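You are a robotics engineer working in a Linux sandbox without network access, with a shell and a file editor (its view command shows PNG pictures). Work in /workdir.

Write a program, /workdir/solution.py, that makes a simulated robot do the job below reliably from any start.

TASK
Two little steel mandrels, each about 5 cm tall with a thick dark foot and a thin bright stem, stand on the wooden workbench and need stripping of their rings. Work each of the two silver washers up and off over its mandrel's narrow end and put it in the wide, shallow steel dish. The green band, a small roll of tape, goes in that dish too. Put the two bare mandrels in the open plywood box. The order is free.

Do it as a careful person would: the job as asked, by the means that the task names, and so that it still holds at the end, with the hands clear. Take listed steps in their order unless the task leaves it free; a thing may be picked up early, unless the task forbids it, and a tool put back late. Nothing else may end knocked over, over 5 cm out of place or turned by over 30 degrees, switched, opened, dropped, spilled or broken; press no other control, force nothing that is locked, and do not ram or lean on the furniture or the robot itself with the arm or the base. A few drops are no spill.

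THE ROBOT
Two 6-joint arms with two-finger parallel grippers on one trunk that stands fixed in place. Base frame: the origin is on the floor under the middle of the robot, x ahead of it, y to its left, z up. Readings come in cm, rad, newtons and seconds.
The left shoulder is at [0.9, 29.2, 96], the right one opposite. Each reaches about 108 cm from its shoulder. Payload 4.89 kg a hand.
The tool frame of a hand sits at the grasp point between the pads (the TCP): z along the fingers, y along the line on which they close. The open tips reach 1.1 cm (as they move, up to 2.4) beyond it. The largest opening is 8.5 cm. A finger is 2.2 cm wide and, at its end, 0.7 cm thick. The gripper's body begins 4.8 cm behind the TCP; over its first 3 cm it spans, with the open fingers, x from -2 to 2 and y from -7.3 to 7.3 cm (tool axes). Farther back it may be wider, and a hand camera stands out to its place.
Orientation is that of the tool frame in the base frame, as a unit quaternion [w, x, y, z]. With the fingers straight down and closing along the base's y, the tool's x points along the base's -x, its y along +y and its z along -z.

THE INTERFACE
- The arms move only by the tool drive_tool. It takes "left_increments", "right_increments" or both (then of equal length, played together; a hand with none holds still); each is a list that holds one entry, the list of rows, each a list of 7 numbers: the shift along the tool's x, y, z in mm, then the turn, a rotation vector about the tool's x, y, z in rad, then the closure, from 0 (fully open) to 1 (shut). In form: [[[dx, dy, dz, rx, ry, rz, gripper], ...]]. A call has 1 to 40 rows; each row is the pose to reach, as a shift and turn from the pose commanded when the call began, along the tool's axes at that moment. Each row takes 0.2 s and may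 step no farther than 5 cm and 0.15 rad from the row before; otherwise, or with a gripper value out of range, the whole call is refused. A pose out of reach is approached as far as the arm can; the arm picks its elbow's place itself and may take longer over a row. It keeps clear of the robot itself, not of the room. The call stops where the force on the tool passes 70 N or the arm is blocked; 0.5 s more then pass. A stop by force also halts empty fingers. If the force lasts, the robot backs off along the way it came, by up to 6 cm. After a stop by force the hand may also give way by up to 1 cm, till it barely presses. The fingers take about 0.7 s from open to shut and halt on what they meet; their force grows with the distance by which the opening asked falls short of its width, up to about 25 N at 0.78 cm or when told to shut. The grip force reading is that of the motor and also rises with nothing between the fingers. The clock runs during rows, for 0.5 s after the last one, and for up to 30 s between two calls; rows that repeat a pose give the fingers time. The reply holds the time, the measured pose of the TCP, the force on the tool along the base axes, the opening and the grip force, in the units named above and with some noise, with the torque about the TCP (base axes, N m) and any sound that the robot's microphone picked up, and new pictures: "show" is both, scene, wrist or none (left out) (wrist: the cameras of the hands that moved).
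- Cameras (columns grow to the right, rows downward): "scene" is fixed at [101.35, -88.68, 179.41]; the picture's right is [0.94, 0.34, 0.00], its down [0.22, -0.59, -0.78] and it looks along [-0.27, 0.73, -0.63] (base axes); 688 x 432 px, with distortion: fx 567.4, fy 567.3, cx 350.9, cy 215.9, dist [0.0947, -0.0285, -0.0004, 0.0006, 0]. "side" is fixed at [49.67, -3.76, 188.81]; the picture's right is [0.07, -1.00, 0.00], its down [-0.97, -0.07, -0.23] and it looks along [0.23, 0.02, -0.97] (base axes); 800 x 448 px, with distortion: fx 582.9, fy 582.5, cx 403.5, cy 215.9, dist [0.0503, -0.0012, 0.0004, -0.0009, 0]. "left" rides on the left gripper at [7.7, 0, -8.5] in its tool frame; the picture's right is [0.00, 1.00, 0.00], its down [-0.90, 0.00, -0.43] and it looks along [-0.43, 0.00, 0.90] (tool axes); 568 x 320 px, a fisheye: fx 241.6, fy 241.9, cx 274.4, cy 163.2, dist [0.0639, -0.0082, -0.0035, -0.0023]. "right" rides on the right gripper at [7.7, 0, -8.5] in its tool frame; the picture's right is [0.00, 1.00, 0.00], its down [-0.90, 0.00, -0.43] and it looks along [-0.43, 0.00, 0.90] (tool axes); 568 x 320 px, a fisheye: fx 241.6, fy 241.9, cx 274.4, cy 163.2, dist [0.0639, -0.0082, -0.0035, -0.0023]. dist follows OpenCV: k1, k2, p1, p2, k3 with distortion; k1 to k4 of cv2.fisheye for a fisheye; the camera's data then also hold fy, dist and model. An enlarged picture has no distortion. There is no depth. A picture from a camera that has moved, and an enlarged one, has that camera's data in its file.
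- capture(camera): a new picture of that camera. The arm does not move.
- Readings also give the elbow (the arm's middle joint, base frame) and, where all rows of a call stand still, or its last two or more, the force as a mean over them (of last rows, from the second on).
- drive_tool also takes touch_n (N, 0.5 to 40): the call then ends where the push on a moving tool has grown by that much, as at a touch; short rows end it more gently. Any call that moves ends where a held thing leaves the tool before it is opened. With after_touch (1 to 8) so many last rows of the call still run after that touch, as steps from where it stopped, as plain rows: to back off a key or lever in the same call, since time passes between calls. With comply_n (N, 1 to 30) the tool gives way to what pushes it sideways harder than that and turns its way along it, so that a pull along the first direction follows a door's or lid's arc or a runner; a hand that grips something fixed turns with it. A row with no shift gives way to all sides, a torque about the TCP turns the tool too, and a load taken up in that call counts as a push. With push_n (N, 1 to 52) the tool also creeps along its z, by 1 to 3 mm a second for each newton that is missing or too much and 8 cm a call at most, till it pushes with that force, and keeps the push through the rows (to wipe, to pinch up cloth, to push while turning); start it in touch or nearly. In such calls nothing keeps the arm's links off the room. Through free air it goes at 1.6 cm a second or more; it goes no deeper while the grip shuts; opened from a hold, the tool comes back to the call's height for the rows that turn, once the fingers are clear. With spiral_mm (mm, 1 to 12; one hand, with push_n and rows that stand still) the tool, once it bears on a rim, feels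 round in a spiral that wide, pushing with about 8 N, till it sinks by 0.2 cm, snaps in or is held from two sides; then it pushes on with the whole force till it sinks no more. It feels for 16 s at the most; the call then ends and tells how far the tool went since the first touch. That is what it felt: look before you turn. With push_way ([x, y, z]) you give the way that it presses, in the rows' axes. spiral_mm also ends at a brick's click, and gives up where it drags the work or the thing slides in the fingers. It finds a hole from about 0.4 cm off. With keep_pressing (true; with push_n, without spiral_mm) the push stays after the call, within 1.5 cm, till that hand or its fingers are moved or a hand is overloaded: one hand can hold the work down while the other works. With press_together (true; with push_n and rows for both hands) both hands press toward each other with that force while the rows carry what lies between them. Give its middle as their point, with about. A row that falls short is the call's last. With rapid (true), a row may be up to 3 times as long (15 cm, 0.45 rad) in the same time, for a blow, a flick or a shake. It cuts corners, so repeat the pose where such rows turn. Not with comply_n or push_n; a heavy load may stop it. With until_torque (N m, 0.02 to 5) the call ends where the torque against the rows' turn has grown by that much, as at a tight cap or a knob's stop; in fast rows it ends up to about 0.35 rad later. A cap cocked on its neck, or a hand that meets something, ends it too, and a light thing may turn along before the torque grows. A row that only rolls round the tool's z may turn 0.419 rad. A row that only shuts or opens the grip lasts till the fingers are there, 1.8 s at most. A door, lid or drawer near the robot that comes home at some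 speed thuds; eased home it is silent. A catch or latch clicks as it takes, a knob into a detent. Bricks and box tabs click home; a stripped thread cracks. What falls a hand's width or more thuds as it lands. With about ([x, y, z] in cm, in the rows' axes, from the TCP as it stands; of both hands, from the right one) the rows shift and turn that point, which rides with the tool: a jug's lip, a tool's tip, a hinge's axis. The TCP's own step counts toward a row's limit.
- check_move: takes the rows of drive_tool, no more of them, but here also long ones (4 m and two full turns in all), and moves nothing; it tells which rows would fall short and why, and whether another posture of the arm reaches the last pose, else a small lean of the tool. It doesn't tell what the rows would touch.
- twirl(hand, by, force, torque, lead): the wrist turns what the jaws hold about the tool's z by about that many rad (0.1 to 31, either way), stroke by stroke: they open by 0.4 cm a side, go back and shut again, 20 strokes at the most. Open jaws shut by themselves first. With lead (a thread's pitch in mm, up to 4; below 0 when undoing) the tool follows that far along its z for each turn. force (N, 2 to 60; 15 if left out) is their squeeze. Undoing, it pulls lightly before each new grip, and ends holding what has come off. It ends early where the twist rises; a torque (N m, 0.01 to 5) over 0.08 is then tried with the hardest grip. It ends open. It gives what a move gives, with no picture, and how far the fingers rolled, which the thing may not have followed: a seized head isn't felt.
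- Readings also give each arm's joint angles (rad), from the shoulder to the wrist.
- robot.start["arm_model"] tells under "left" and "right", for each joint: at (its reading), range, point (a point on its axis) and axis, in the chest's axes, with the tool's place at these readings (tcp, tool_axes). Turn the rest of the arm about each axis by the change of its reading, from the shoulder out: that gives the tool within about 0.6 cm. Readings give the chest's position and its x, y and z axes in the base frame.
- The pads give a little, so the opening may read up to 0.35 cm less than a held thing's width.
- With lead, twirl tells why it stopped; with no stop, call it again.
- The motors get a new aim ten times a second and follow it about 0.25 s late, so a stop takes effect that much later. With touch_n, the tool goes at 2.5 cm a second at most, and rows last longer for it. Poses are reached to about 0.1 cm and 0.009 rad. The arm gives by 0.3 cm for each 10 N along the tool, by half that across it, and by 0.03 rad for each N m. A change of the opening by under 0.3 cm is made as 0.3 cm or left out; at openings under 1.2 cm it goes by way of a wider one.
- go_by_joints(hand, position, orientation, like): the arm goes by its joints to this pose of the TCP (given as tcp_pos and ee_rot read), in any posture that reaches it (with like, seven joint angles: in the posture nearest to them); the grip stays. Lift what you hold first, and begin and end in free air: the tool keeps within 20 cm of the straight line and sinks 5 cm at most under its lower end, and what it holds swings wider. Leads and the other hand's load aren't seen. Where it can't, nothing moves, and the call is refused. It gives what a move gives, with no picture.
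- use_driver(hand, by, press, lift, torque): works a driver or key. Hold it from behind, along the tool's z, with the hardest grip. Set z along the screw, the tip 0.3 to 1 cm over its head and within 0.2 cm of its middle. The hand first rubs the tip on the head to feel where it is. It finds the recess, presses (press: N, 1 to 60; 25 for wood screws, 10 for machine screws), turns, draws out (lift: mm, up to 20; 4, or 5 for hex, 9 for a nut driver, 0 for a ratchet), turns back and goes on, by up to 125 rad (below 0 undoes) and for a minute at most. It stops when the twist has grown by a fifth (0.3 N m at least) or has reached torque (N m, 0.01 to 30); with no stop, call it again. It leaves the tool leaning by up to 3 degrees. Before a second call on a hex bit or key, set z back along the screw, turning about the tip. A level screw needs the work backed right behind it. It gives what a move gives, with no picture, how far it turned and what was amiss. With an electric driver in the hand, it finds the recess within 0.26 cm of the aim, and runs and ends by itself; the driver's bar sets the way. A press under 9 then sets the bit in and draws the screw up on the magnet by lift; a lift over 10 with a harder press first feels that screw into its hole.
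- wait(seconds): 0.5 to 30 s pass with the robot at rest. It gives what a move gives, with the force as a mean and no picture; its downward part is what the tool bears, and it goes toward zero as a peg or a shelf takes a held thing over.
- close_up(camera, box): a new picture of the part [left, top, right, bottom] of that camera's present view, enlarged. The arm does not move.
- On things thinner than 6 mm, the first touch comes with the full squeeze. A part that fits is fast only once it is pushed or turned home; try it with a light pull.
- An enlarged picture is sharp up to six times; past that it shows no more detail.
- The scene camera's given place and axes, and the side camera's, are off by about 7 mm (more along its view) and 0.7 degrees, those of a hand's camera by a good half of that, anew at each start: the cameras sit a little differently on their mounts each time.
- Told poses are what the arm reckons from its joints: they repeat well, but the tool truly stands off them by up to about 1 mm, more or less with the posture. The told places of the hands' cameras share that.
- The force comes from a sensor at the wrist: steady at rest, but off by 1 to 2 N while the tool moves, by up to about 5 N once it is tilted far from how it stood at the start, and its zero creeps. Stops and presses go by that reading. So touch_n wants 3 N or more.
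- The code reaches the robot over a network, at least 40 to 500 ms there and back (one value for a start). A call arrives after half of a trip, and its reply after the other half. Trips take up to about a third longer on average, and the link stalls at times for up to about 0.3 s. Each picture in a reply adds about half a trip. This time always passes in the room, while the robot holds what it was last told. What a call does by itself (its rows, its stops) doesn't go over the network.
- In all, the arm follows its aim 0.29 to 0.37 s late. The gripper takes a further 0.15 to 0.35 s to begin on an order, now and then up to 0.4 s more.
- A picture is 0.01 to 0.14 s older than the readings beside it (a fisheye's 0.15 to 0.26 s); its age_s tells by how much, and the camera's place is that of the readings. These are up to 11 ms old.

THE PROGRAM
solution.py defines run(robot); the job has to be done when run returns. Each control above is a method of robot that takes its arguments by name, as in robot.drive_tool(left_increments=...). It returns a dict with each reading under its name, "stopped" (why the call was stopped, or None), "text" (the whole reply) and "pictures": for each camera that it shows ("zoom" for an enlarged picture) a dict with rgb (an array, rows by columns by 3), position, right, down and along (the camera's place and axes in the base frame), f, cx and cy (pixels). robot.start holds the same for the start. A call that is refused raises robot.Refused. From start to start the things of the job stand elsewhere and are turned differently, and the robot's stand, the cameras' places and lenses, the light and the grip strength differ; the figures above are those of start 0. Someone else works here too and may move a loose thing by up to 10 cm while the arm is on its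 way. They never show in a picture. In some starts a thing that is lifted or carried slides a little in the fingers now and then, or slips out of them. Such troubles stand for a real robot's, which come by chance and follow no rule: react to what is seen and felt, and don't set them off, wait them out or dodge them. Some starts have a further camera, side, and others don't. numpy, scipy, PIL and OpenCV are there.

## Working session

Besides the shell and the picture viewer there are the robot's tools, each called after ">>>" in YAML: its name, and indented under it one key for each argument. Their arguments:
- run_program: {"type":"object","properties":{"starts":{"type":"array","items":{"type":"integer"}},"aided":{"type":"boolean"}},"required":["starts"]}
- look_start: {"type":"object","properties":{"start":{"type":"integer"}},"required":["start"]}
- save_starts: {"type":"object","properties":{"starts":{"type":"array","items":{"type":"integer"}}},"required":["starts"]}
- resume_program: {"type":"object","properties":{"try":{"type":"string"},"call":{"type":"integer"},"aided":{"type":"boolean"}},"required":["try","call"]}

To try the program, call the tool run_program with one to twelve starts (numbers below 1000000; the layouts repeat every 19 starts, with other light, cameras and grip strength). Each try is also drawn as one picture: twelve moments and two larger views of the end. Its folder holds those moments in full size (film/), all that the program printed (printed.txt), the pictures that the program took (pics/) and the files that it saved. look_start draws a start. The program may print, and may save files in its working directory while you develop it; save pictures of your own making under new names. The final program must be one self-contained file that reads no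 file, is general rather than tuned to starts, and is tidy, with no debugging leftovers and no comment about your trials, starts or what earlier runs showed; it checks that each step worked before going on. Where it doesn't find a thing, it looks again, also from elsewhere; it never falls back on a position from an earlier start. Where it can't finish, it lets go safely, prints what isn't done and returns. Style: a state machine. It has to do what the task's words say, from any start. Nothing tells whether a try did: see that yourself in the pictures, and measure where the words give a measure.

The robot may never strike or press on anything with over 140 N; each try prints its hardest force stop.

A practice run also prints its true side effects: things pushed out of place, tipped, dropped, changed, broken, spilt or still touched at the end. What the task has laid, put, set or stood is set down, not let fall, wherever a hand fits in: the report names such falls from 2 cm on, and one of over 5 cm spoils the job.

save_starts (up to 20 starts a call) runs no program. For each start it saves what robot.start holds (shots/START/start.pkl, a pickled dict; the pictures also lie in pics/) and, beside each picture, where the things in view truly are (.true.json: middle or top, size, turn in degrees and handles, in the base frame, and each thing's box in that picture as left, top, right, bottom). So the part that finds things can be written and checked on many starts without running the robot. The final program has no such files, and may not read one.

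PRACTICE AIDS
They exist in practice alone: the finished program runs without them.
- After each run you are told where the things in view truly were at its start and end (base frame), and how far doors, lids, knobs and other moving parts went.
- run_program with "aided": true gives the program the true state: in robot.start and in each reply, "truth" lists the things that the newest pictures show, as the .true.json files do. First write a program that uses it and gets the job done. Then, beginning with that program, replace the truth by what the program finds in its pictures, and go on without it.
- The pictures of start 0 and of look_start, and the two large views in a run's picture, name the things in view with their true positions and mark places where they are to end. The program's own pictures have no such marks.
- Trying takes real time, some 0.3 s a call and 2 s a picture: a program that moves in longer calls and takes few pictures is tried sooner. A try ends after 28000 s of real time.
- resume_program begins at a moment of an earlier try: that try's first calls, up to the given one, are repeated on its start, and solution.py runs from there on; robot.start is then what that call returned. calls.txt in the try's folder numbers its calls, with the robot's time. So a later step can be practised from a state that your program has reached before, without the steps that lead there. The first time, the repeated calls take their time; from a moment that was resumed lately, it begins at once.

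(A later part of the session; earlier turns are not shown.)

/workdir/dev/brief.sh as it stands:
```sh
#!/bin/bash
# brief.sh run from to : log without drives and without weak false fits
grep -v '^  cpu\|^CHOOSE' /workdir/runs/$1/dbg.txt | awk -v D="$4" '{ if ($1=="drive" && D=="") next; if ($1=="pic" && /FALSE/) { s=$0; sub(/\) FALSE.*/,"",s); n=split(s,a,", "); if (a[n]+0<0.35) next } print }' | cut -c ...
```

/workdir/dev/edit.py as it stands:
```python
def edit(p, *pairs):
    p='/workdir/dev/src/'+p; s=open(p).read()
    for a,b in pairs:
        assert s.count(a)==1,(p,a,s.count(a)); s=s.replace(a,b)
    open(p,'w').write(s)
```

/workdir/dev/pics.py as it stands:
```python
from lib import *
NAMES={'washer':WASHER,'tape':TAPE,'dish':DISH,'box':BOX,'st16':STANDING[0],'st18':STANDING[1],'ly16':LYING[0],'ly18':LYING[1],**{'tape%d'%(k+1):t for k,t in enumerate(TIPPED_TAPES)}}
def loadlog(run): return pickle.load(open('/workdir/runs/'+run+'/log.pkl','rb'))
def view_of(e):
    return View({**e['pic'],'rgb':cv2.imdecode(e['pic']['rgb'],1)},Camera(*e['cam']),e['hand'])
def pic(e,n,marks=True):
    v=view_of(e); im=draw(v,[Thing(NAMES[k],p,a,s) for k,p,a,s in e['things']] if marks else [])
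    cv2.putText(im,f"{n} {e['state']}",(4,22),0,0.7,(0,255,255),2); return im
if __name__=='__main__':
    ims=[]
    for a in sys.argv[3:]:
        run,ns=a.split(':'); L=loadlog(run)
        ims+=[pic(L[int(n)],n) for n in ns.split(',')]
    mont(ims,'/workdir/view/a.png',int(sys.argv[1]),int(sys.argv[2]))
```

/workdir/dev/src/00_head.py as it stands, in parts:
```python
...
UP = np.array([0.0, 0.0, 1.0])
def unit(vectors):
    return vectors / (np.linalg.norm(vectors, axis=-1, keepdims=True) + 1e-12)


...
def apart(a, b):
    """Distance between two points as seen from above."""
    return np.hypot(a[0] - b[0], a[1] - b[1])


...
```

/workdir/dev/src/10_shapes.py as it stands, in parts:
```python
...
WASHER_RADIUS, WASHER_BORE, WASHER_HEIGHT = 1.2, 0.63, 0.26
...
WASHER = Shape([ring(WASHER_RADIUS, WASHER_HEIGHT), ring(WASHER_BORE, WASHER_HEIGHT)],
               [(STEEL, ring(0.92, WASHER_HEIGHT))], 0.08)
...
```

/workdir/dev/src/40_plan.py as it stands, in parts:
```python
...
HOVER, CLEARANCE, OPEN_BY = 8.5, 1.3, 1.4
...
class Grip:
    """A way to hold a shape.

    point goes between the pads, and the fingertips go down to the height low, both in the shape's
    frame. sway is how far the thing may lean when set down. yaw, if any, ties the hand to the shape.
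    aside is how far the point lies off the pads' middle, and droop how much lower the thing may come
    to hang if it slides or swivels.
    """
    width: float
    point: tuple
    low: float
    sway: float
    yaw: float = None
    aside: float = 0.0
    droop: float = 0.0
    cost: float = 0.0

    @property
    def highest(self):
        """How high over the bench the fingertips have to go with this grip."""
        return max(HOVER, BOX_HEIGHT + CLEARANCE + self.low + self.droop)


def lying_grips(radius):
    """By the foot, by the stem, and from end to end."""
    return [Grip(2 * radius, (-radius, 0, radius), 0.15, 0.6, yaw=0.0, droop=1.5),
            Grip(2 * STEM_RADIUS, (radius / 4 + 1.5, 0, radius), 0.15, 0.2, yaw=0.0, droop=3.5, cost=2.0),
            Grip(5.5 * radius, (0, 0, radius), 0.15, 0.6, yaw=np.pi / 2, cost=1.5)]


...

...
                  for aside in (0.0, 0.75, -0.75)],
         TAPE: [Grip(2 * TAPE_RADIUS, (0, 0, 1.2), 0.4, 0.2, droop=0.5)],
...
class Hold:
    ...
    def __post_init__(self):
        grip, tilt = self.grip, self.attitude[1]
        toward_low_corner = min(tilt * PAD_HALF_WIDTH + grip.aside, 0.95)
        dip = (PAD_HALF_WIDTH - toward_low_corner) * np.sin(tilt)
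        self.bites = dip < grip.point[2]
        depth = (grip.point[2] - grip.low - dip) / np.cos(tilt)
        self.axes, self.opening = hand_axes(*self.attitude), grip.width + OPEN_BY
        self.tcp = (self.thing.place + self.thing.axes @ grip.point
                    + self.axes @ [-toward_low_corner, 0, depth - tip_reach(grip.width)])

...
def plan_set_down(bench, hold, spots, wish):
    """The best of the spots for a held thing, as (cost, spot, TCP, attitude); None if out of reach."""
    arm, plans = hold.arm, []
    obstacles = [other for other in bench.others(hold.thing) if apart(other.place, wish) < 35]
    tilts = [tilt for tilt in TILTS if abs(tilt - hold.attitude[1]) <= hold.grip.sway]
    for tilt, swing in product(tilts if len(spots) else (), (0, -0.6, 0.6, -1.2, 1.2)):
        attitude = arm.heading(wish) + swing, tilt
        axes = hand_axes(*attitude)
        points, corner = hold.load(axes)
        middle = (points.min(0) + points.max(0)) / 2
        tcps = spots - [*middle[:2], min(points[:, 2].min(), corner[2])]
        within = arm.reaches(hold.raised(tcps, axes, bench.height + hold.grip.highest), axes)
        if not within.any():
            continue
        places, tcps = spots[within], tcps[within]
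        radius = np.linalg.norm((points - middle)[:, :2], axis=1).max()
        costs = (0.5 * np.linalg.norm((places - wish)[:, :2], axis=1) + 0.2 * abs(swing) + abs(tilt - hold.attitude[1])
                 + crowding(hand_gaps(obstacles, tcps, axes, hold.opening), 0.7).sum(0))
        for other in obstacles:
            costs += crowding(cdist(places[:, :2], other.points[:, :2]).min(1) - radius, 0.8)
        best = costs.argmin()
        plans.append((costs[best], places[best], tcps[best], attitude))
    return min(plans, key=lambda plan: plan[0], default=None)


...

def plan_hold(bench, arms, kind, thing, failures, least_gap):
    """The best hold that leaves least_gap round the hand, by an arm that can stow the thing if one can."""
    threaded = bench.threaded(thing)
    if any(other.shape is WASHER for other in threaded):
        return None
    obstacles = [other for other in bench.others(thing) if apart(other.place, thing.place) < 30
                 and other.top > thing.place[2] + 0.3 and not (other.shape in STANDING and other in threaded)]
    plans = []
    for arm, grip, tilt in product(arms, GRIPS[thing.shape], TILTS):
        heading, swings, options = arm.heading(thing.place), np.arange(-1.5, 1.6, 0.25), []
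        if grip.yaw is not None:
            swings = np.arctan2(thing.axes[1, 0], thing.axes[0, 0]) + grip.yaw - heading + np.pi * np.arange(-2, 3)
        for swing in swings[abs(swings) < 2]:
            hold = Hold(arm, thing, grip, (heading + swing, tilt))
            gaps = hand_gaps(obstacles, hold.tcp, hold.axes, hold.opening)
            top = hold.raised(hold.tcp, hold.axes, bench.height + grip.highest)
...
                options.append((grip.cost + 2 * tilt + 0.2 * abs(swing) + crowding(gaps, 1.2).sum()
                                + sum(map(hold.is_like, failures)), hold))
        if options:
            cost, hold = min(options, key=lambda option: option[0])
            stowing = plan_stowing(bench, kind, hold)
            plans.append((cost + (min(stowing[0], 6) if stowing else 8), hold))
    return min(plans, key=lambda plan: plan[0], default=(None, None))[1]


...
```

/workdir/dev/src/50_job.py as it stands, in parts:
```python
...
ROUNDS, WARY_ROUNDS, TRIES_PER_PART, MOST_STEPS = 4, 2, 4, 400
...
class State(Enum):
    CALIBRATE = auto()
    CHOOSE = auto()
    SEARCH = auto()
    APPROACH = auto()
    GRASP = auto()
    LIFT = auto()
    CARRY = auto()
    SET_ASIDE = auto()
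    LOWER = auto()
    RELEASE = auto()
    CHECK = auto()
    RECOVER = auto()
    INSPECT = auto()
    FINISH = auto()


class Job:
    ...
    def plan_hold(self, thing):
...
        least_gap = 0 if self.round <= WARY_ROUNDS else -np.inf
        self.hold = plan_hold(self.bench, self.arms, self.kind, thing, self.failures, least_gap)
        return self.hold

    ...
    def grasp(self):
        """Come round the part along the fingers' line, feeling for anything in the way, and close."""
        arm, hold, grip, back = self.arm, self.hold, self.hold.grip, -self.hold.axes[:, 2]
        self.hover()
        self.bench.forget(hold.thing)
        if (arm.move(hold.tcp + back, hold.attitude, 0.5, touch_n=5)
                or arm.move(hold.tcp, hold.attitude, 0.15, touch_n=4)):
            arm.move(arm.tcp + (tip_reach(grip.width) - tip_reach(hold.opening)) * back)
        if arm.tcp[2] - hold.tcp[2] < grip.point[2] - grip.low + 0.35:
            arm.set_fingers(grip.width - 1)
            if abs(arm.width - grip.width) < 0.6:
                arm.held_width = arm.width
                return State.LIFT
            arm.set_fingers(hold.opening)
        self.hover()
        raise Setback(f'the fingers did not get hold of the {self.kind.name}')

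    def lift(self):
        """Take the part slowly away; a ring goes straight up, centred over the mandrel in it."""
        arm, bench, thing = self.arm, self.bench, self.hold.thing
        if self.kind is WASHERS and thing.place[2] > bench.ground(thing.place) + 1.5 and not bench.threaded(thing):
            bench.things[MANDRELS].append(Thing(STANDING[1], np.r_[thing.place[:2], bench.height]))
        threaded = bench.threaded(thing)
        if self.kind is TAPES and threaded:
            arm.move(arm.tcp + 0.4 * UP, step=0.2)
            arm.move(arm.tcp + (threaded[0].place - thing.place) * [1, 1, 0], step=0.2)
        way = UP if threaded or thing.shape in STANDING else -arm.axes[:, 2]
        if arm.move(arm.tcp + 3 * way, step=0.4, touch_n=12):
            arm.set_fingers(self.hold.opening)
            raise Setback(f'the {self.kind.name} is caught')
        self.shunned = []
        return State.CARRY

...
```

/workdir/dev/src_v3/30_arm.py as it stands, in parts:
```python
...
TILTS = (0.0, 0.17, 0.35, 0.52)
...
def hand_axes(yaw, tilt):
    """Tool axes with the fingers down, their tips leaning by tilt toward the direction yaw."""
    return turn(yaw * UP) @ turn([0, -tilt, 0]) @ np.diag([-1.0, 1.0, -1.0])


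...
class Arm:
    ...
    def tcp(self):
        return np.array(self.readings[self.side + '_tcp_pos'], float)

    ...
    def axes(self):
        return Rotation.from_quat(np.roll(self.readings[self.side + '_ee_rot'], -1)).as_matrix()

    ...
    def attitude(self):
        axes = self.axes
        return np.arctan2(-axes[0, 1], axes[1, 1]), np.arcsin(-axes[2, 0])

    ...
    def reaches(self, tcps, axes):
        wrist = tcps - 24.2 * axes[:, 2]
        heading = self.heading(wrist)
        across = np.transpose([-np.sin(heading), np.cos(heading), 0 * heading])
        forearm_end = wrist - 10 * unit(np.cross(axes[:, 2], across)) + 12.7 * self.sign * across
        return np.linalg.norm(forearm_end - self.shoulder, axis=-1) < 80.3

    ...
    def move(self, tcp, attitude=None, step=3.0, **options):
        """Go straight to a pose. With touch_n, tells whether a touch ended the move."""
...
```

>>> run_program:
  starts: [118,119,130,131,133,135]
  aided: true

```text
start 118: the program ran to its end; ended at 482 s after 208 calls; force stops 0; side effects: washer was let fall 4 cm into its place; picture: runs/014_start118/film.png
truly, at the start (base frame, cm): washer middle [77.0, 2.0, 90.9], turned 180.0 degrees; steel parts dish middle [90.2, 2.5, 90.1], turned 7.0 degrees; washer middle [77.0, -14.0, 90.5], turned 180.0 degrees; insulating tape middle [76.2, 1.5, 88.9], turned 180.0 degrees; 18 mm dowel bit middle [76.9, 1.9, 90.5], turned 180.0 degrees; plywood box middle [109.3, 35.1, 91.1], turned -148.0 degrees; 16 mm dowel bit middle [77.0, -14.0, 90.2], turned 180.0 degrees; vice screw bar middle [56.0, 57.0, 92.6], turned to -0.0 degrees (shut 0.0, open 200.0); vice jaw middle [63.5, 57.0, 95.0], slid to -0.0 (shut 0.0, open 8.0); oil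 brush middle [70.0, -38.0, 88.8], turned -84.0 degrees
truly, at the end (base frame, cm): washer middle [85.4, 1.5, 89.5], turned -164.0 degrees; steel parts dish middle [90.2, 2.5, 90.1], turned 7.0 degrees; washer middle [87.3, 5.9, 89.5], turned -170.0 degrees; insulating tape middle [88.3, 2.4, 90.5], turned -146.0 degrees; 18 mm dowel bit middle [103.0, 34.8, 91.0], turned -114.0 degrees; plywood box middle [109.3, 35.1, 91.1], turned -148.0 degrees; 16 mm dowel bit middle [106.7, 33.9, 89.3], turned -86.0 degrees; vice jaw middle [63.5, 57.0, 95.0], slid to -0.0 (shut 0.0, open 8.0); vice screw bar middle [56.0, 57.0, 92.6], turned to -0.0 degrees (shut 0.0, open 200.0); oil brush middle [70.0, -38.0, 88.8], turned -84.0 degrees
truly, parts that move: vice screw bar turns from 0 (shut) to 200 (open) degrees: -0 at the start, -0 to -0 on the way, -0 at the end; vice jaw slides from 0 (shut) to 80 (open) mm: -0 at the start, -0 to -0 on the way, -0 at the end
['search', 'DROP washer 0.82', 'carry/washer: dropped', 'search', 'DROP roll of tape 0.15', 'carry/roll of tape: dropped', 'search', 'search', 'DROP mandrel 0.08', 'carry/mandrel: dropped', 'search', 'grasp/mandrel: the fingers did not get hold of the mand', 'search', 'carry/mandrel: the arm fell short'] Done: the washers and the tape are in the dish, and the mand

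start 119: the program ran to its end; ended at 475 s after 199 calls; force stops 0; side effects: none; picture: runs/014_start119/film.png
truly, at the start (base frame, cm): washer middle [72.0, -3.0, 90.9], turned 180.0 degrees; steel parts dish middle [84.0, -3.1, 90.1], turned 94.0 degrees; washer middle [72.0, -19.0, 90.5], turned 180.0 degrees; insulating tape middle [71.2, -3.5, 88.9], turned 180.0 degrees; 18 mm dowel bit middle [71.9, -3.1, 90.5], turned 180.0 degrees; plywood box middle [85.5, 21.8, 91.1], turned 15.0 degrees; 16 mm dowel bit middle [72.0, -19.0, 90.2], turned 180.0 degrees; oil brush middle [65.0, -43.0, 88.8], turned -84.0 degrees
truly, at the end (base frame, cm): washer middle [81.4, -6.3, 89.5], turned -145.0 degrees; steel parts dish middle [84.0, -3.1, 90.1], turned 94.0 degrees; washer middle [80.1, -2.0, 89.5], turned 153.0 degrees; insulating tape middle [87.5, -2.0, 92.5], turned 18.0 degrees; 18 mm dowel bit middle [83.1, 19.0, 89.4], turned 48.0 degrees; plywood box middle [85.5, 21.8, 91.1], turned 15.0 degrees; 16 mm dowel bit middle [83.9, 24.4, 90.7], turned -102.0 degrees; vice jaw middle [58.5, 52.0, 95.0], slid to -0.0 (shut 0.0, open 8.0); vice screw bar middle [51.0, 52.0, 92.6], turned to -0.0 degrees (shut 0.0, open 200.0); oil brush middle [65.0, -43.0, 88.8], turned -84.0 degrees; oil dish middle [84.0, -43.0, 90.3], turned 180.0 degrees
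truly, parts that move: vice jaw slides from 0 (shut) to 80 (open) mm: -0 at the start, -0 to -0 on the way, -0 at the end; vice screw bar turns from 0 (shut) to 200 (open) degrees: -0 at the start, -0 to -0 on the way, -0 at the end
['search', 'DROP roll of tape 0.10', 'carry/roll of tape: dropped', 'search', 'DROP mandrel 0.51', 'carry/mandrel: dropped', 'search', 'miss approach mandrel', 'approach/mandrel: the mandrel is not where it was seen', 'search'] Done: the washers and the tape are in the dish, and the mand

start 130: the program ran to its end; ended at 290 s after 120 calls; force stops 0; side effects: washer was dropped, not set down; washer was let fall 5 cm into its place; picture: runs/014_start130/film.png
truly, at the start (base frame, cm): washer middle [72.0, -3.0, 90.9], turned 180.0 degrees; steel parts dish middle [87.0, -8.0, 90.1], turned 180.0 degrees; washer middle [72.0, -19.0, 90.5], turned 180.0 degrees; insulating tape middle [71.2, -3.5, 88.9], turned 180.0 degrees; 18 mm dowel bit middle [71.9, -3.1, 90.5], turned 180.0 degrees; plywood box middle [74.8, 11.7, 91.1], turned -5.0 degrees; 16 mm dowel bit middle [72.0, -19.0, 90.2], turned 180.0 degrees; oil brush middle [65.0, -43.0, 88.8], turned -84.0 degrees
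truly, at the end (base frame, cm): washer middle [82.1, -8.4, 89.5], turned 43.0 degrees; steel parts dish middle [87.0, -8.0, 90.1], turned 180.0 degrees; washer middle [84.9, -6.1, 89.5], turned -180.0 degrees; insulating tape middle [85.7, -7.3, 90.5], turned 110.0 degrees; 18 mm dowel bit middle [73.0, 9.3, 91.0], turned 140.0 degrees; plywood box middle [74.8, 11.7, 91.1], turned -5.0 degrees; 16 mm dowel bit middle [72.7, 12.9, 90.7], turned -158.0 degrees; vice jaw middle [58.5, 52.0, 95.0], slid to -0.0 (shut 0.0, open 8.0); vice screw bar middle [51.0, 52.0, 92.6], turned to -0.0 degrees (shut 0.0, open 200.0); oil brush middle [65.0, -43.0, 88.8], turned -84.0 degrees; oil dish middle [84.0, -43.0, 90.3], turned 180.0 degrees
truly, parts that move: vice jaw slides from 0 (shut) to 80 (open) mm: -0 at the start, -0 to -0 on the way, -0 at the end; vice screw bar turns from 0 (shut) to 200 (open) degrees: -0 at the start, -0 to -0 on the way, -0 at the end
['search', 'DROP washer 0.70', 'carry/washer: dropped', 'search', 'DROP roll of tape 0.79', 'carry/roll of tape: dropped', 'search'] Done: the washers and the tape are in the dish, and the mand

start 131: the program ran to its end; ended at 885 s after 486 calls; force stops 0; side effects: washer was dropped, not set down; washer was let fall 6 cm into its place; picture: runs/014_start131/film.png
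truly, at the start (base frame, cm): washer middle [72.0, -3.0, 90.9], turned 180.0 degrees; steel parts dish middle [88.2, -3.9, 90.1], turned -94.0 degrees; washer middle [72.0, -19.0, 90.5], turned 180.0 degrees; insulating tape middle [71.2, -3.5, 88.9], turned 180.0 degrees; 18 mm dowel bit middle [71.9, -3.1, 90.5], turned 180.0 degrees; plywood box middle [93.5, 19.5, 91.1], turned -160.0 degrees; 16 mm dowel bit middle [72.0, -19.0, 90.2], turned 180.0 degrees; vice jaw middle [58.5, 52.0, 95.0], slid to -0.0 (shut 0.0, open 8.0); vice screw bar middle [51.0, 52.0, 92.6], turned to -0.0 degrees (shut 0.0, open 200.0)
truly, at the end (base frame, cm): washer middle [84.1, -6.3, 89.5], turned -141.0 degrees; steel parts dish middle [88.2, -3.9, 90.1], turned -94.0 degrees; washer middle [85.5, -2.5, 89.5], turned -134.0 degrees; insulating tape middle [87.4, -3.8, 90.5], turned -177.0 degrees; 18 mm dowel bit middle [91.9, 21.9, 91.0], turned -149.0 degrees; plywood box middle [93.5, 19.5, 91.1], turned -160.0 degrees; 16 mm dowel bit middle [83.2, -3.1, 90.2], turned -14.0 degrees; vice jaw middle [58.5, 52.0, 95.0], slid to -0.0 (shut 0.0, open 8.0); vice screw bar middle [51.0, 52.0, 92.6], turned to -0.0 degrees (shut 0.0, open 200.0); oil brush middle [65.0, -43.0, 88.8], turned -84.0 degrees; oil dish middle [84.0, -43.0, 90.3], turned 180.0 degrees
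truly, parts that move: vice jaw slides from 0 (shut) to 80 (open) mm: -0 at the start, -0 to -0 on the way, -0 at the end; vice screw bar turns from 0 (shut) to 200 (open) degrees: -0 at the start, -0 to -0 on the way, -0 at the end
['search', 'DROP washer 0.86', 'carry/washer: dropped', 'search', 'DROP roll of tape 0.80', 'carry/roll of tape: dropped', 'search', 'DROP mandrel 0.00', 'carry/mandrel: dropped', 'search', 'DROP mandrel 0.52', 'carry/mandrel: dropped', 'search', 'miss inspect washer', 'search', 'miss inspect washer', 'search', 'grasp/mandrel: the fingers did not get hold of the mand', 'search', 'grasp/mandrel: the fingers did not get hold of the mand', 'search', 'grasp/mandrel: the fingers did not get hold of the mand', 'search', 'grasp/mandrel: the fingers did not get hold of the mand', 'search', 'grasp/mandrel: the fingers did not get hold of the mand', 'search', 'grasp/mandrel: the fingers did not get hold of the mand', 'search', 'grasp/mandrel: the fingers did not get hold of the mand', 'search', 'grasp/mandrel: the fingers did not get hold of the mand', 'search', 'grasp/mandrel: the fingers did not get hold of the mand', 'search', 'miss inspect washer', 'search', 'grasp/mandrel: the fingers did not get hold of the mand', 'search', 'grasp/mandrel: the fingers did not get hold of the mand', 'search', 'grasp/mandrel: the fingers did not get hold of the mand', 'search', 'grasp/mandrel: the fingers did not get hold of the mand', 'search', 'grasp/mandrel: the fingers did not get hold of the mand', 'search', 'grasp/mandrel: the fingers did not get hold of the mand', 'search', 'grasp/mandrel: the fingers did not get hold of the mand', 'search', 'grasp/mandrel: the fingers did not get hold of the mand', 'search'] Not done: 1 mandrel not seen in the plywood box.

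start 133: the program ran to its end; ended at 477 s after 211 calls; force stops 0; side effects: washer was dropped, not set down; washer was let fall 5 cm into its place; picture: runs/014_start133/film.png
truly, at the start (base frame, cm): washer middle [72.0, -3.0, 90.9], turned 180.0 degrees; steel parts dish middle [87.4, -9.1, 90.1], turned 87.0 degrees; washer middle [72.0, -19.0, 90.5], turned 180.0 degrees; insulating tape middle [71.2, -3.5, 88.9], turned 180.0 degrees; 18 mm dowel bit middle [71.9, -3.1, 90.5], turned 180.0 degrees; plywood box middle [88.2, 18.8, 91.1], turned -105.0 degrees; 16 mm dowel bit middle [72.0, -19.0, 90.2], turned 180.0 degrees; vice jaw middle [58.5, 52.0, 95.0], slid to -0.0 (shut 0.0, open 8.0); vice screw bar middle [51.0, 52.0, 92.6], turned to -0.0 degrees (shut 0.0, open 200.0)
truly, at the end (base frame, cm): washer middle [82.7, -9.9, 89.5], turned -153.0 degrees; steel parts dish middle [87.4, -9.1, 90.1], turned 87.0 degrees; washer middle [85.0, -7.7, 89.5], turned 180.0 degrees; insulating tape middle [89.7, -8.7, 90.3], turned -145.0 degrees; 18 mm dowel bit middle [86.2, 16.3, 91.0], turned -164.0 degrees; plywood box middle [88.2, 18.8, 91.1], turned -105.0 degrees; 16 mm dowel bit middle [86.9, 20.6, 89.3], turned 85.0 degrees; vice jaw middle [58.5, 52.0, 95.0], slid to -0.0 (shut 0.0, open 8.0); vice screw bar middle [51.0, 52.0, 92.6], turned to -0.0 degrees (shut 0.0, open 200.0); oil brush middle [65.0, -43.0, 88.8], turned -84.0 degrees; oil dish middle [84.0, -43.0, 90.3], turned 180.0 degrees
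truly, parts that move: vice jaw slides from 0 (shut) to 80 (open) mm: -0 at the start, -0 to -0 on the way, -0 at the end; vice screw bar turns from 0 (shut) to 200 (open) degrees: -0 at the start, -0 to -0 on the way, -0 at the end
['search', 'DROP washer 0.77', 'carry/washer: dropped', 'search', 'search', 'DROP mandrel 0.66', 'carry/mandrel: dropped', 'search', 'lift/mandrel: the thing slipped out of the fingers', 'search', 'grasp/mandrel: the fingers did not get hold of the mand', 'search', 'carry/mandrel: the thing slipped out of the fingers', 'search'] Done: the washers and the tape are in the dish, and the mand

start 135: the program ran to its end; ended at 910 s after 405 calls; force stops 0; side effects: none; picture: runs/014_start135/film.png
truly, at the start (base frame, cm): washer middle [72.0, 2.0, 90.9], turned 180.0 degrees; steel parts dish middle [87.0, -3.0, 90.1], turned 180.0 degrees; washer middle [72.0, -14.0, 90.5], turned 180.0 degrees; insulating tape middle [71.2, 1.5, 88.9], turned 180.0 degrees; 18 mm dowel bit middle [71.9, 1.9, 90.5], turned 180.0 degrees; plywood box middle [76.4, 30.0, 91.1], turned -115.0 degrees; 16 mm dowel bit middle [72.0, -14.0, 90.2], turned 180.0 degrees; oil brush middle [65.0, -38.0, 88.8], turned -84.0 degrees; vice jaw middle [58.5, 57.0, 95.0], slid to -0.0 (shut 0.0, open 8.0); vice screw bar middle [51.0, 57.0, 92.6], turned to -0.0 degrees (shut 0.0, open 200.0); oil dish middle [84.0, -38.0, 90.3], turned 180.0 degrees
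truly, at the end (base frame, cm): 
truly, parts that move: vice jaw slides from 0 (shut) to 80 (open) mm: -0 at the start, -0 to -0 on the way, -0 at the end; vice screw bar turns from 0 (shut) to 200 (open) degrees: -0 at the start, -0 to -0 on the way, -0 at the end
['search', 'DROP washer 0.57', 'carry/washer: dropped', 'search', 'search', 'DROP mandrel 0.22', 'carry/mandrel: dropped', 'search', 'DROP mandrel 0.83', 'carry/mandrel: dropped', 'search', 'grasp/washer: the fingers did not get hold of the wash', 'search', 'grasp/washer: the fingers did not get hold of the wash', 'search', 'grasp/washer: the fingers did not get hold of the wash', 'search', 'grasp/washer: the fingers did not get hold of the wash', 'search', 'miss approach washer', 'approach/washer: the washer is not where it was seen', 'search', 'grasp/washer: the fingers did not get hold of the wash', 'search', 'grasp/washer: the fingers did not get hold of the wash', 'search', 'grasp/washer: the fingers did not get hold of the wash', 'search', 'miss approach washer', 'approach/washer: the washer is not where it was seen', 'search', 'grasp/washer: the fingers did not get hold of the wash', 'search', 'grasp/washer: the fingers did not get hold of the wash', 'search', 'grasp/washer: the fingers did not get hold of the wash', 'search', 'grasp/washer: the fingers did not get hold of the wash', 'search', 'grasp/washer: the fingers did not get hold of the wash', 'search', 'grasp/washer: the fingers did not get hold of the wash', 'search', 'grasp/washer: the fingers did not get hold of the wash', 'search', 'grasp/washer: the fingers did not get hold of the wash', 'search', 'grasp/washer: the fingers did not get hold of the wash', 'search'] Not done: 1 washer not seen in the steel dish.
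```

```bash
cd /workdir; dev/brief.sh 014_start135 1 2000 D | awk '/^INSPECT/{f=1} f' | grep -v "^   find\|^SEARCH\|^RECOVER\|^APPROACH" | sed "s/{'touch_n': \([0-9]*\)}/T\1/; s/stopped in row.*/STOP/; s/ t [0-9.]*$//" | awk '/hold /{print; next} /pic .*washer/{w=$0; next} /^GRASP/{print w; g=4; next} g>0{ if (g<4) print; g--}' | cut -c1-110 | head -48; grep -m1 "'dish'" runs/014_start135/dbg.txt;  grep "'dish'" runs/014_start135/dbg.txt | tail -1
```

```text
  hold right [79.36 -2.76 90.05] [0.09 0.52] 2.4
      pic 83 guess 0.64 ('washer', [79.42, -2.76, 87.91], 0.02, 0.63) TRUE wa [-0.08  0.04  0.07] tilt 180
    drive right 21 T5 [78.92 -2.8  90.98] [0.08 0.52] w 3.80/3.84 [-2.0, -0.4, -1.5] 
    drive right 9 T4 [79.01 -2.74 90.8 ] [0.09 0.52] w 3.80/3.84 [-1.4, -1.1, -0.9] STOP
    drive right 3  [78.98 -2.75 90.88] [0.08 0.52] w 3.80/3.84 [-1.4, -0.5, -1.4] 
grasp: the fingers did not get hold of the washer
  hold right [79.44 -2.6  89.84] [-0.66  0.  ] 2.4
      pic 87 guess 0.95 ('washer', [79.44, -2.6, 87.92], -0.01, 0.95) TRUE wa [-0.16  0.2   0.08] tilt 180
    drive right 19 T5 [79.48 -2.57 94.41] [-0.66  0.01] w 3.80/3.84 [0.5, -0.3, 1.5] STOP
    drive right 3  [79.42 -2.65 94.52] [-0.66  0.  ] w 3.80/3.84 [-0.1, -0.1, 0.8] 
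    drive right 4  [79.46 -2.55 98.9 ] [-0.66  0.  ] w 3.80/3.84 [-0.3, -0.2, 0.4] 
grasp: the fingers did not get hold of the washer
  hold right [79.35 -2.74 90.04] [0.09 0.52] 2.4
      pic 91 guess 0.86 ('washer', [79.4, -2.73, 87.9], -0.05, 0.85) TRUE wa [-0.2   0.07  0.06] tilt 180
    drive right 21 T5 [78.77 -2.7  90.88] [0.09 0.52] w 3.80/3.84 [-1.7, -0.5, -0.7] 
    drive right 9 T4 [79.07 -2.71 90.52] [0.09 0.52] w 3.80/3.84 [-1.3, -0.7, 0.5] STOP
    drive right 3  [78.97 -2.73 90.62] [0.09 0.52] w 3.80/3.84 [-1.2, -0.6, -0.3] 
grasp: the fingers did not get hold of the washer
  hold right [79.64 -2.49 89.84] [0.84 0.  ] 2.4
      pic 95 guess 0.95 ('washer', [79.64, -2.49, 87.93], -0.0, 0.95) TRUE wa [-0.06 -0.09  0.09] tilt 180
    drive right 19 T5 [79.56 -2.46 94.43] [0.84 0.  ] w 3.80/3.84 [0.0, 0.4, 1.5] STOP
    drive right 3  [79.58 -2.47 94.55] [0.84 0.  ] w 3.80/3.84 [0.3, 0.1, 0.8] 
    drive right 4  [79.71 -2.49 98.9 ] [ 0.84 -0.01] w 3.80/3.84 [-0.1, -1.0, -0.5] 
grasp: the fingers did not get hold of the washer
  hold right [79.51 -2.45 89.85] [1.59 0.  ] 2.4
  hold right [79.58 -2.21 89.86] [-0.66  0.  ] 2.4
      pic 102 guess 0.95 ('washer', [79.58, -2.21, 87.95], -0.0, 0.95) TRUE wa [-0.12  0.19  0.11] tilt 180
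    drive right 18 T5 [79.64 -2.16 94.42] [-0.66 -0.01] w 3.80/3.84 [-0.2, -0.7, 1.6] STOP
    drive right 3  [79.58 -2.22 94.53] [-0.66 -0.01] w 3.80/3.84 [0.4, -0.1, 0.3] 
    drive right 4  [79.6  -2.22 98.91] [-0.66 -0.  ] w 3.80/3.84 [0.1, -0.3, -0.5] 
grasp: the fingers did not get hold of the washer
  hold right [79.51 -2.36 90.02] [0.09 0.52] 2.4
      pic 106 guess 0.92 ('washer', [79.57, -2.35, 87.88], 0.04, 0.92) TRUE wa [-0.13  0.05  0.04] tilt 180
    drive right 21 T5 [79.03 -2.46 90.88] [0.09 0.52] w 3.80/3.84 [-1.4, -0.3, -1.4] 
    drive right 9 T4 [79.07 -2.44 90.79] [0.09 0.52] w 3.80/3.84 [-1.7, -0.3, -0.8] STOP
    drive right 3  [79.02 -2.43 90.88] [0.09 0.52] w 3.80/3.84 [-1.2, -0.7, -0.6] 
grasp: the fingers did not get hold of the washer
  hold right [79.63 -2.49 89.84] [0.84 0.  ] 2.4
      pic 110 guess 0.95 ('washer', [79.63, -2.49, 87.93], -0.0, 0.95) TRUE wa [-0.07 -0.09  0.09] tilt 180
    drive right 19 T5 [79.61 -2.53 94.43] [0.84 0.  ] w 3.80/3.84 [0.0, -0.1, 1.7] STOP
    drive right 3  [79.64 -2.52 94.55] [ 0.84 -0.  ] w 3.80/3.84 [0.0, 0.1, 0.8] 
    drive right 4  [79.6  -2.51 98.84] [ 0.84 -0.  ] w 3.80/3.84 [0.0, -0.3, 0.3] 
grasp: the fingers did not get hold of the washer
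  hold right [79.49 -2.42 89.85] [1.59 0.  ] 2.4
  hold right [79.55 -2.36 90.01] [0.09 0.52] 2.4
      pic 126 guess 0.89 ('washer', [79.6, -2.35, 87.87], -0.0, 0.88) TRUE wa [-0.1   0.05  0.03] tilt 180
    drive right 21 T5 [79.11 -2.39 90.91] [0.09 0.52] w 3.80/3.84 [-0.5, -0.7, -0.9] 
    drive right 9 T4 [79.31 -2.37 90.49] [0.08 0.52] w 3.80/3.84 [-0.8, -0.4, 0.0] STOP
      pic 7 guess 0.40 ('dish', [86.76, -3.1, 88.08], -0.07, 0.4) TRUE st [-0.24 -0.1   0.33] tilt 0
      pic 167 guess 0.77 ('dish', [87.72, -2.43, 87.99], 0.14, 0.77) FALSE
```

```bash
cd /workdir/dev; python - <<'E'
from edit import edit
edit('40_plan.py',
('''    to hang if it slides or swivels.
''','''    to hang if it slides or swivels. With no width, the shut fingertips press on the thing to drag it.
'''),
('''            Grip(5.5 * radius, (0, 0, radius), 0.15, 0.6, yaw=np.pi / 2, cost=1.5)]
''','''            Grip(5.5 * radius, (0, 0, radius), 0.15, 0.6, yaw=np.pi / 2, cost=1.5),
            Grip(5.5 * radius, (0, 0, radius), 0.15, 0.6, yaw=np.pi / 2, aside=-0.6, cost=2.0)]
'''),
('''GRIPS = {WASHER: [Grip(2 * WASHER_RADIUS, (0, 0, WASHER_HEIGHT / 2), -0.5, 0.6, aside=aside, cost=abs(aside))
''','''DRAG = Grip(0.0, (0, 0, WASHER_HEIGHT), -0.2, 0.6, aside=-0.4, cost=1.0)
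GRIPS = {WASHER: [Grip(2 * WASHER_RADIUS, (0, 0, WASHER_HEIGHT / 2), -0.5, 0.6, aside=aside, cost=abs(aside))
'''),
("self.bites = dip < grip.point[2]\n","self.bites = tilt == TILTS[-1] if grip is DRAG else dip < grip.point[2]\n"),
("hand_axes(*self.attitude), grip.width + OPEN_BY","hand_axes(*self.attitude), 0.0 if grip is DRAG else grip.width + OPEN_BY"),
('''def plan_hold(bench, arms, kind, thing, failures, least_gap):
    """The best hold that leaves least_gap round the hand, by an arm that can stow the thing if one can."""
''','''def plan_hold(bench, arms, kind, thing, failures, wary):
    """The best hold on a thing, by an arm that can stow it if one can.

    Unless wary, the hand may brush what is near, or drag a washer that lies on the bench.
    """
'''),
('''    plans = []
    for arm, grip, tilt in product(arms, GRIPS[thing.shape], TILTS):
''','''    plans, grips = [], GRIPS[thing.shape]
    if not wary and thing.shape is WASHER and thing.place[2] < bench.height + 1:
        grips = grips + [DRAG]
    for arm, grip, tilt in product(arms, grips, TILTS):
'''),
("if hold.bites and (gaps > least_gap).all() and arm.reaches(top, hold.axes):","if hold.bites and not (wary and (gaps < 0).any()) and arm.reaches(top, hold.axes):"),
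('''        costs = (0.5 * np.linalg.norm((places - wish)[:, :2], axis=1) + 0.2 * abs(swing) + abs(tilt - hold.attitude[1])
''','''        costs = (0.5 * apart(places.T, wish) + 0.2 * abs(swing) + abs(tilt - hold.attitude[1])
'''))
edit('50_job.py',
('''    GRASP = auto()
''','''    GRASP = auto()
    DRAG = auto()
'''),
('''        """Plan a hold with room round it; in the late rounds, also one that may brush something."""
        least_gap = 0 if self.round <= WARY_ROUNDS else -np.inf
        self.hold = plan_hold(self.bench, self.arms, self.kind, thing, self.failures, least_gap)
''','''        self.hold = plan_hold(self.bench, self.arms, self.kind, thing, self.failures, self.round <= WARY_ROUNDS)
'''),
('''        if arm.tcp[2] - hold.tcp[2] < grip.point[2] - grip.low + 0.35:
''','''        if arm.tcp[2] - hold.tcp[2] < grip.point[2] - grip.low + 0.35:
            if grip is DRAG:
                return State.DRAG
'''),
('''    def lift(self):
''','''    def drag(self):
        """Pull a washer that is too hemmed in to be gripped into the open, and look for it there."""
        arm = self.arm
        backward, down = unit(arm.axes[:, 0] * [1, 1, 0]), -UP @ arm.axes
        arm.move(arm.tcp + 3 * backward, step=0.3, push_n=4, push_way=down.tolist())
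        return State.RECOVER

    def lift(self):
'''))
E
./build.sh debug_tail; grep -m1 -B2 -A3 "^INSPECT" ../runs/014_start135/dbg.txt | cut -c1-150;  grep -m1 -A3 "^INSPECT" ../runs/014_start131/dbg.txt | cut -c1-150; grep "hold " ../runs/014_start131/dbg.txt | tail -5; grep "'ly16'.*TRUE" ../runs/014_start131/dbg.txt | tail -2 | cut -c1-120; n=$(grep "'ly16'.*TRUE" ../runs/014_start131/dbg.txt | tail -1 | awk '{print $2}'); python pics.py 2 500 014_start131:$((n-1)),$n
```

```text
1319 solution.py
CHOOSE mandrel
  cpu 0.0
INSPECT mandrel
    drive left 6  [ 76.95  30.04 113.5 ] [ 0.01 -0.01] w 2.28/2.24 [0.0, -0.6, -0.8]  t 330.2
      pic 65 guess 0.94 ('box', [76.13, 30.01, 87.99], 1.14, 0.94) TRUE pl [-0.27  0.01  0.04] tilt 0
   find plywood box pic 64 [76.12 30.07 91.14] 14 1 -> 1 cpu 2.0
INSPECT mandrel
    drive left 8  [ 82.66  20.44 116.72] [-0.12  0.34] w 2.28/2.27 [1.0, 0.1, -0.1]  t 295.5
      pic 50 guess 0.96 ('box', [93.3, 19.38, 88.01], 0.35, 0.95) TRUE pl [-0.2  -0.12  0.06] tilt 0
   find plywood box pic 49 [93.15 19.13 91.16] 14 1 -> 1 cpu 1.4
grasp: the fingers did not get hold of the mandrel
  hold right [83.1  -4.14 91.96] [1.33 0.  ] 1.6
grasp: the fingers did not get hold of the mandrel
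  hold right [83.61 -2.02 92.19] [1.33 0.35] 0.88
grasp: the fingers did not get hold of the mandrel
      pic 234 guess 0.73 ('ly16', [83.28, -3.35, 89.36], 1.33, 0.74) TRUE 16 [ 0.08 -0.25 -0.04] tilt 90
      pic 240 guess 0.76 ('ly16', [83.06, -3.21, 89.36], 1.33, 0.79) TRUE 16 [-0.14 -0.11 -0.04] tilt 90
```

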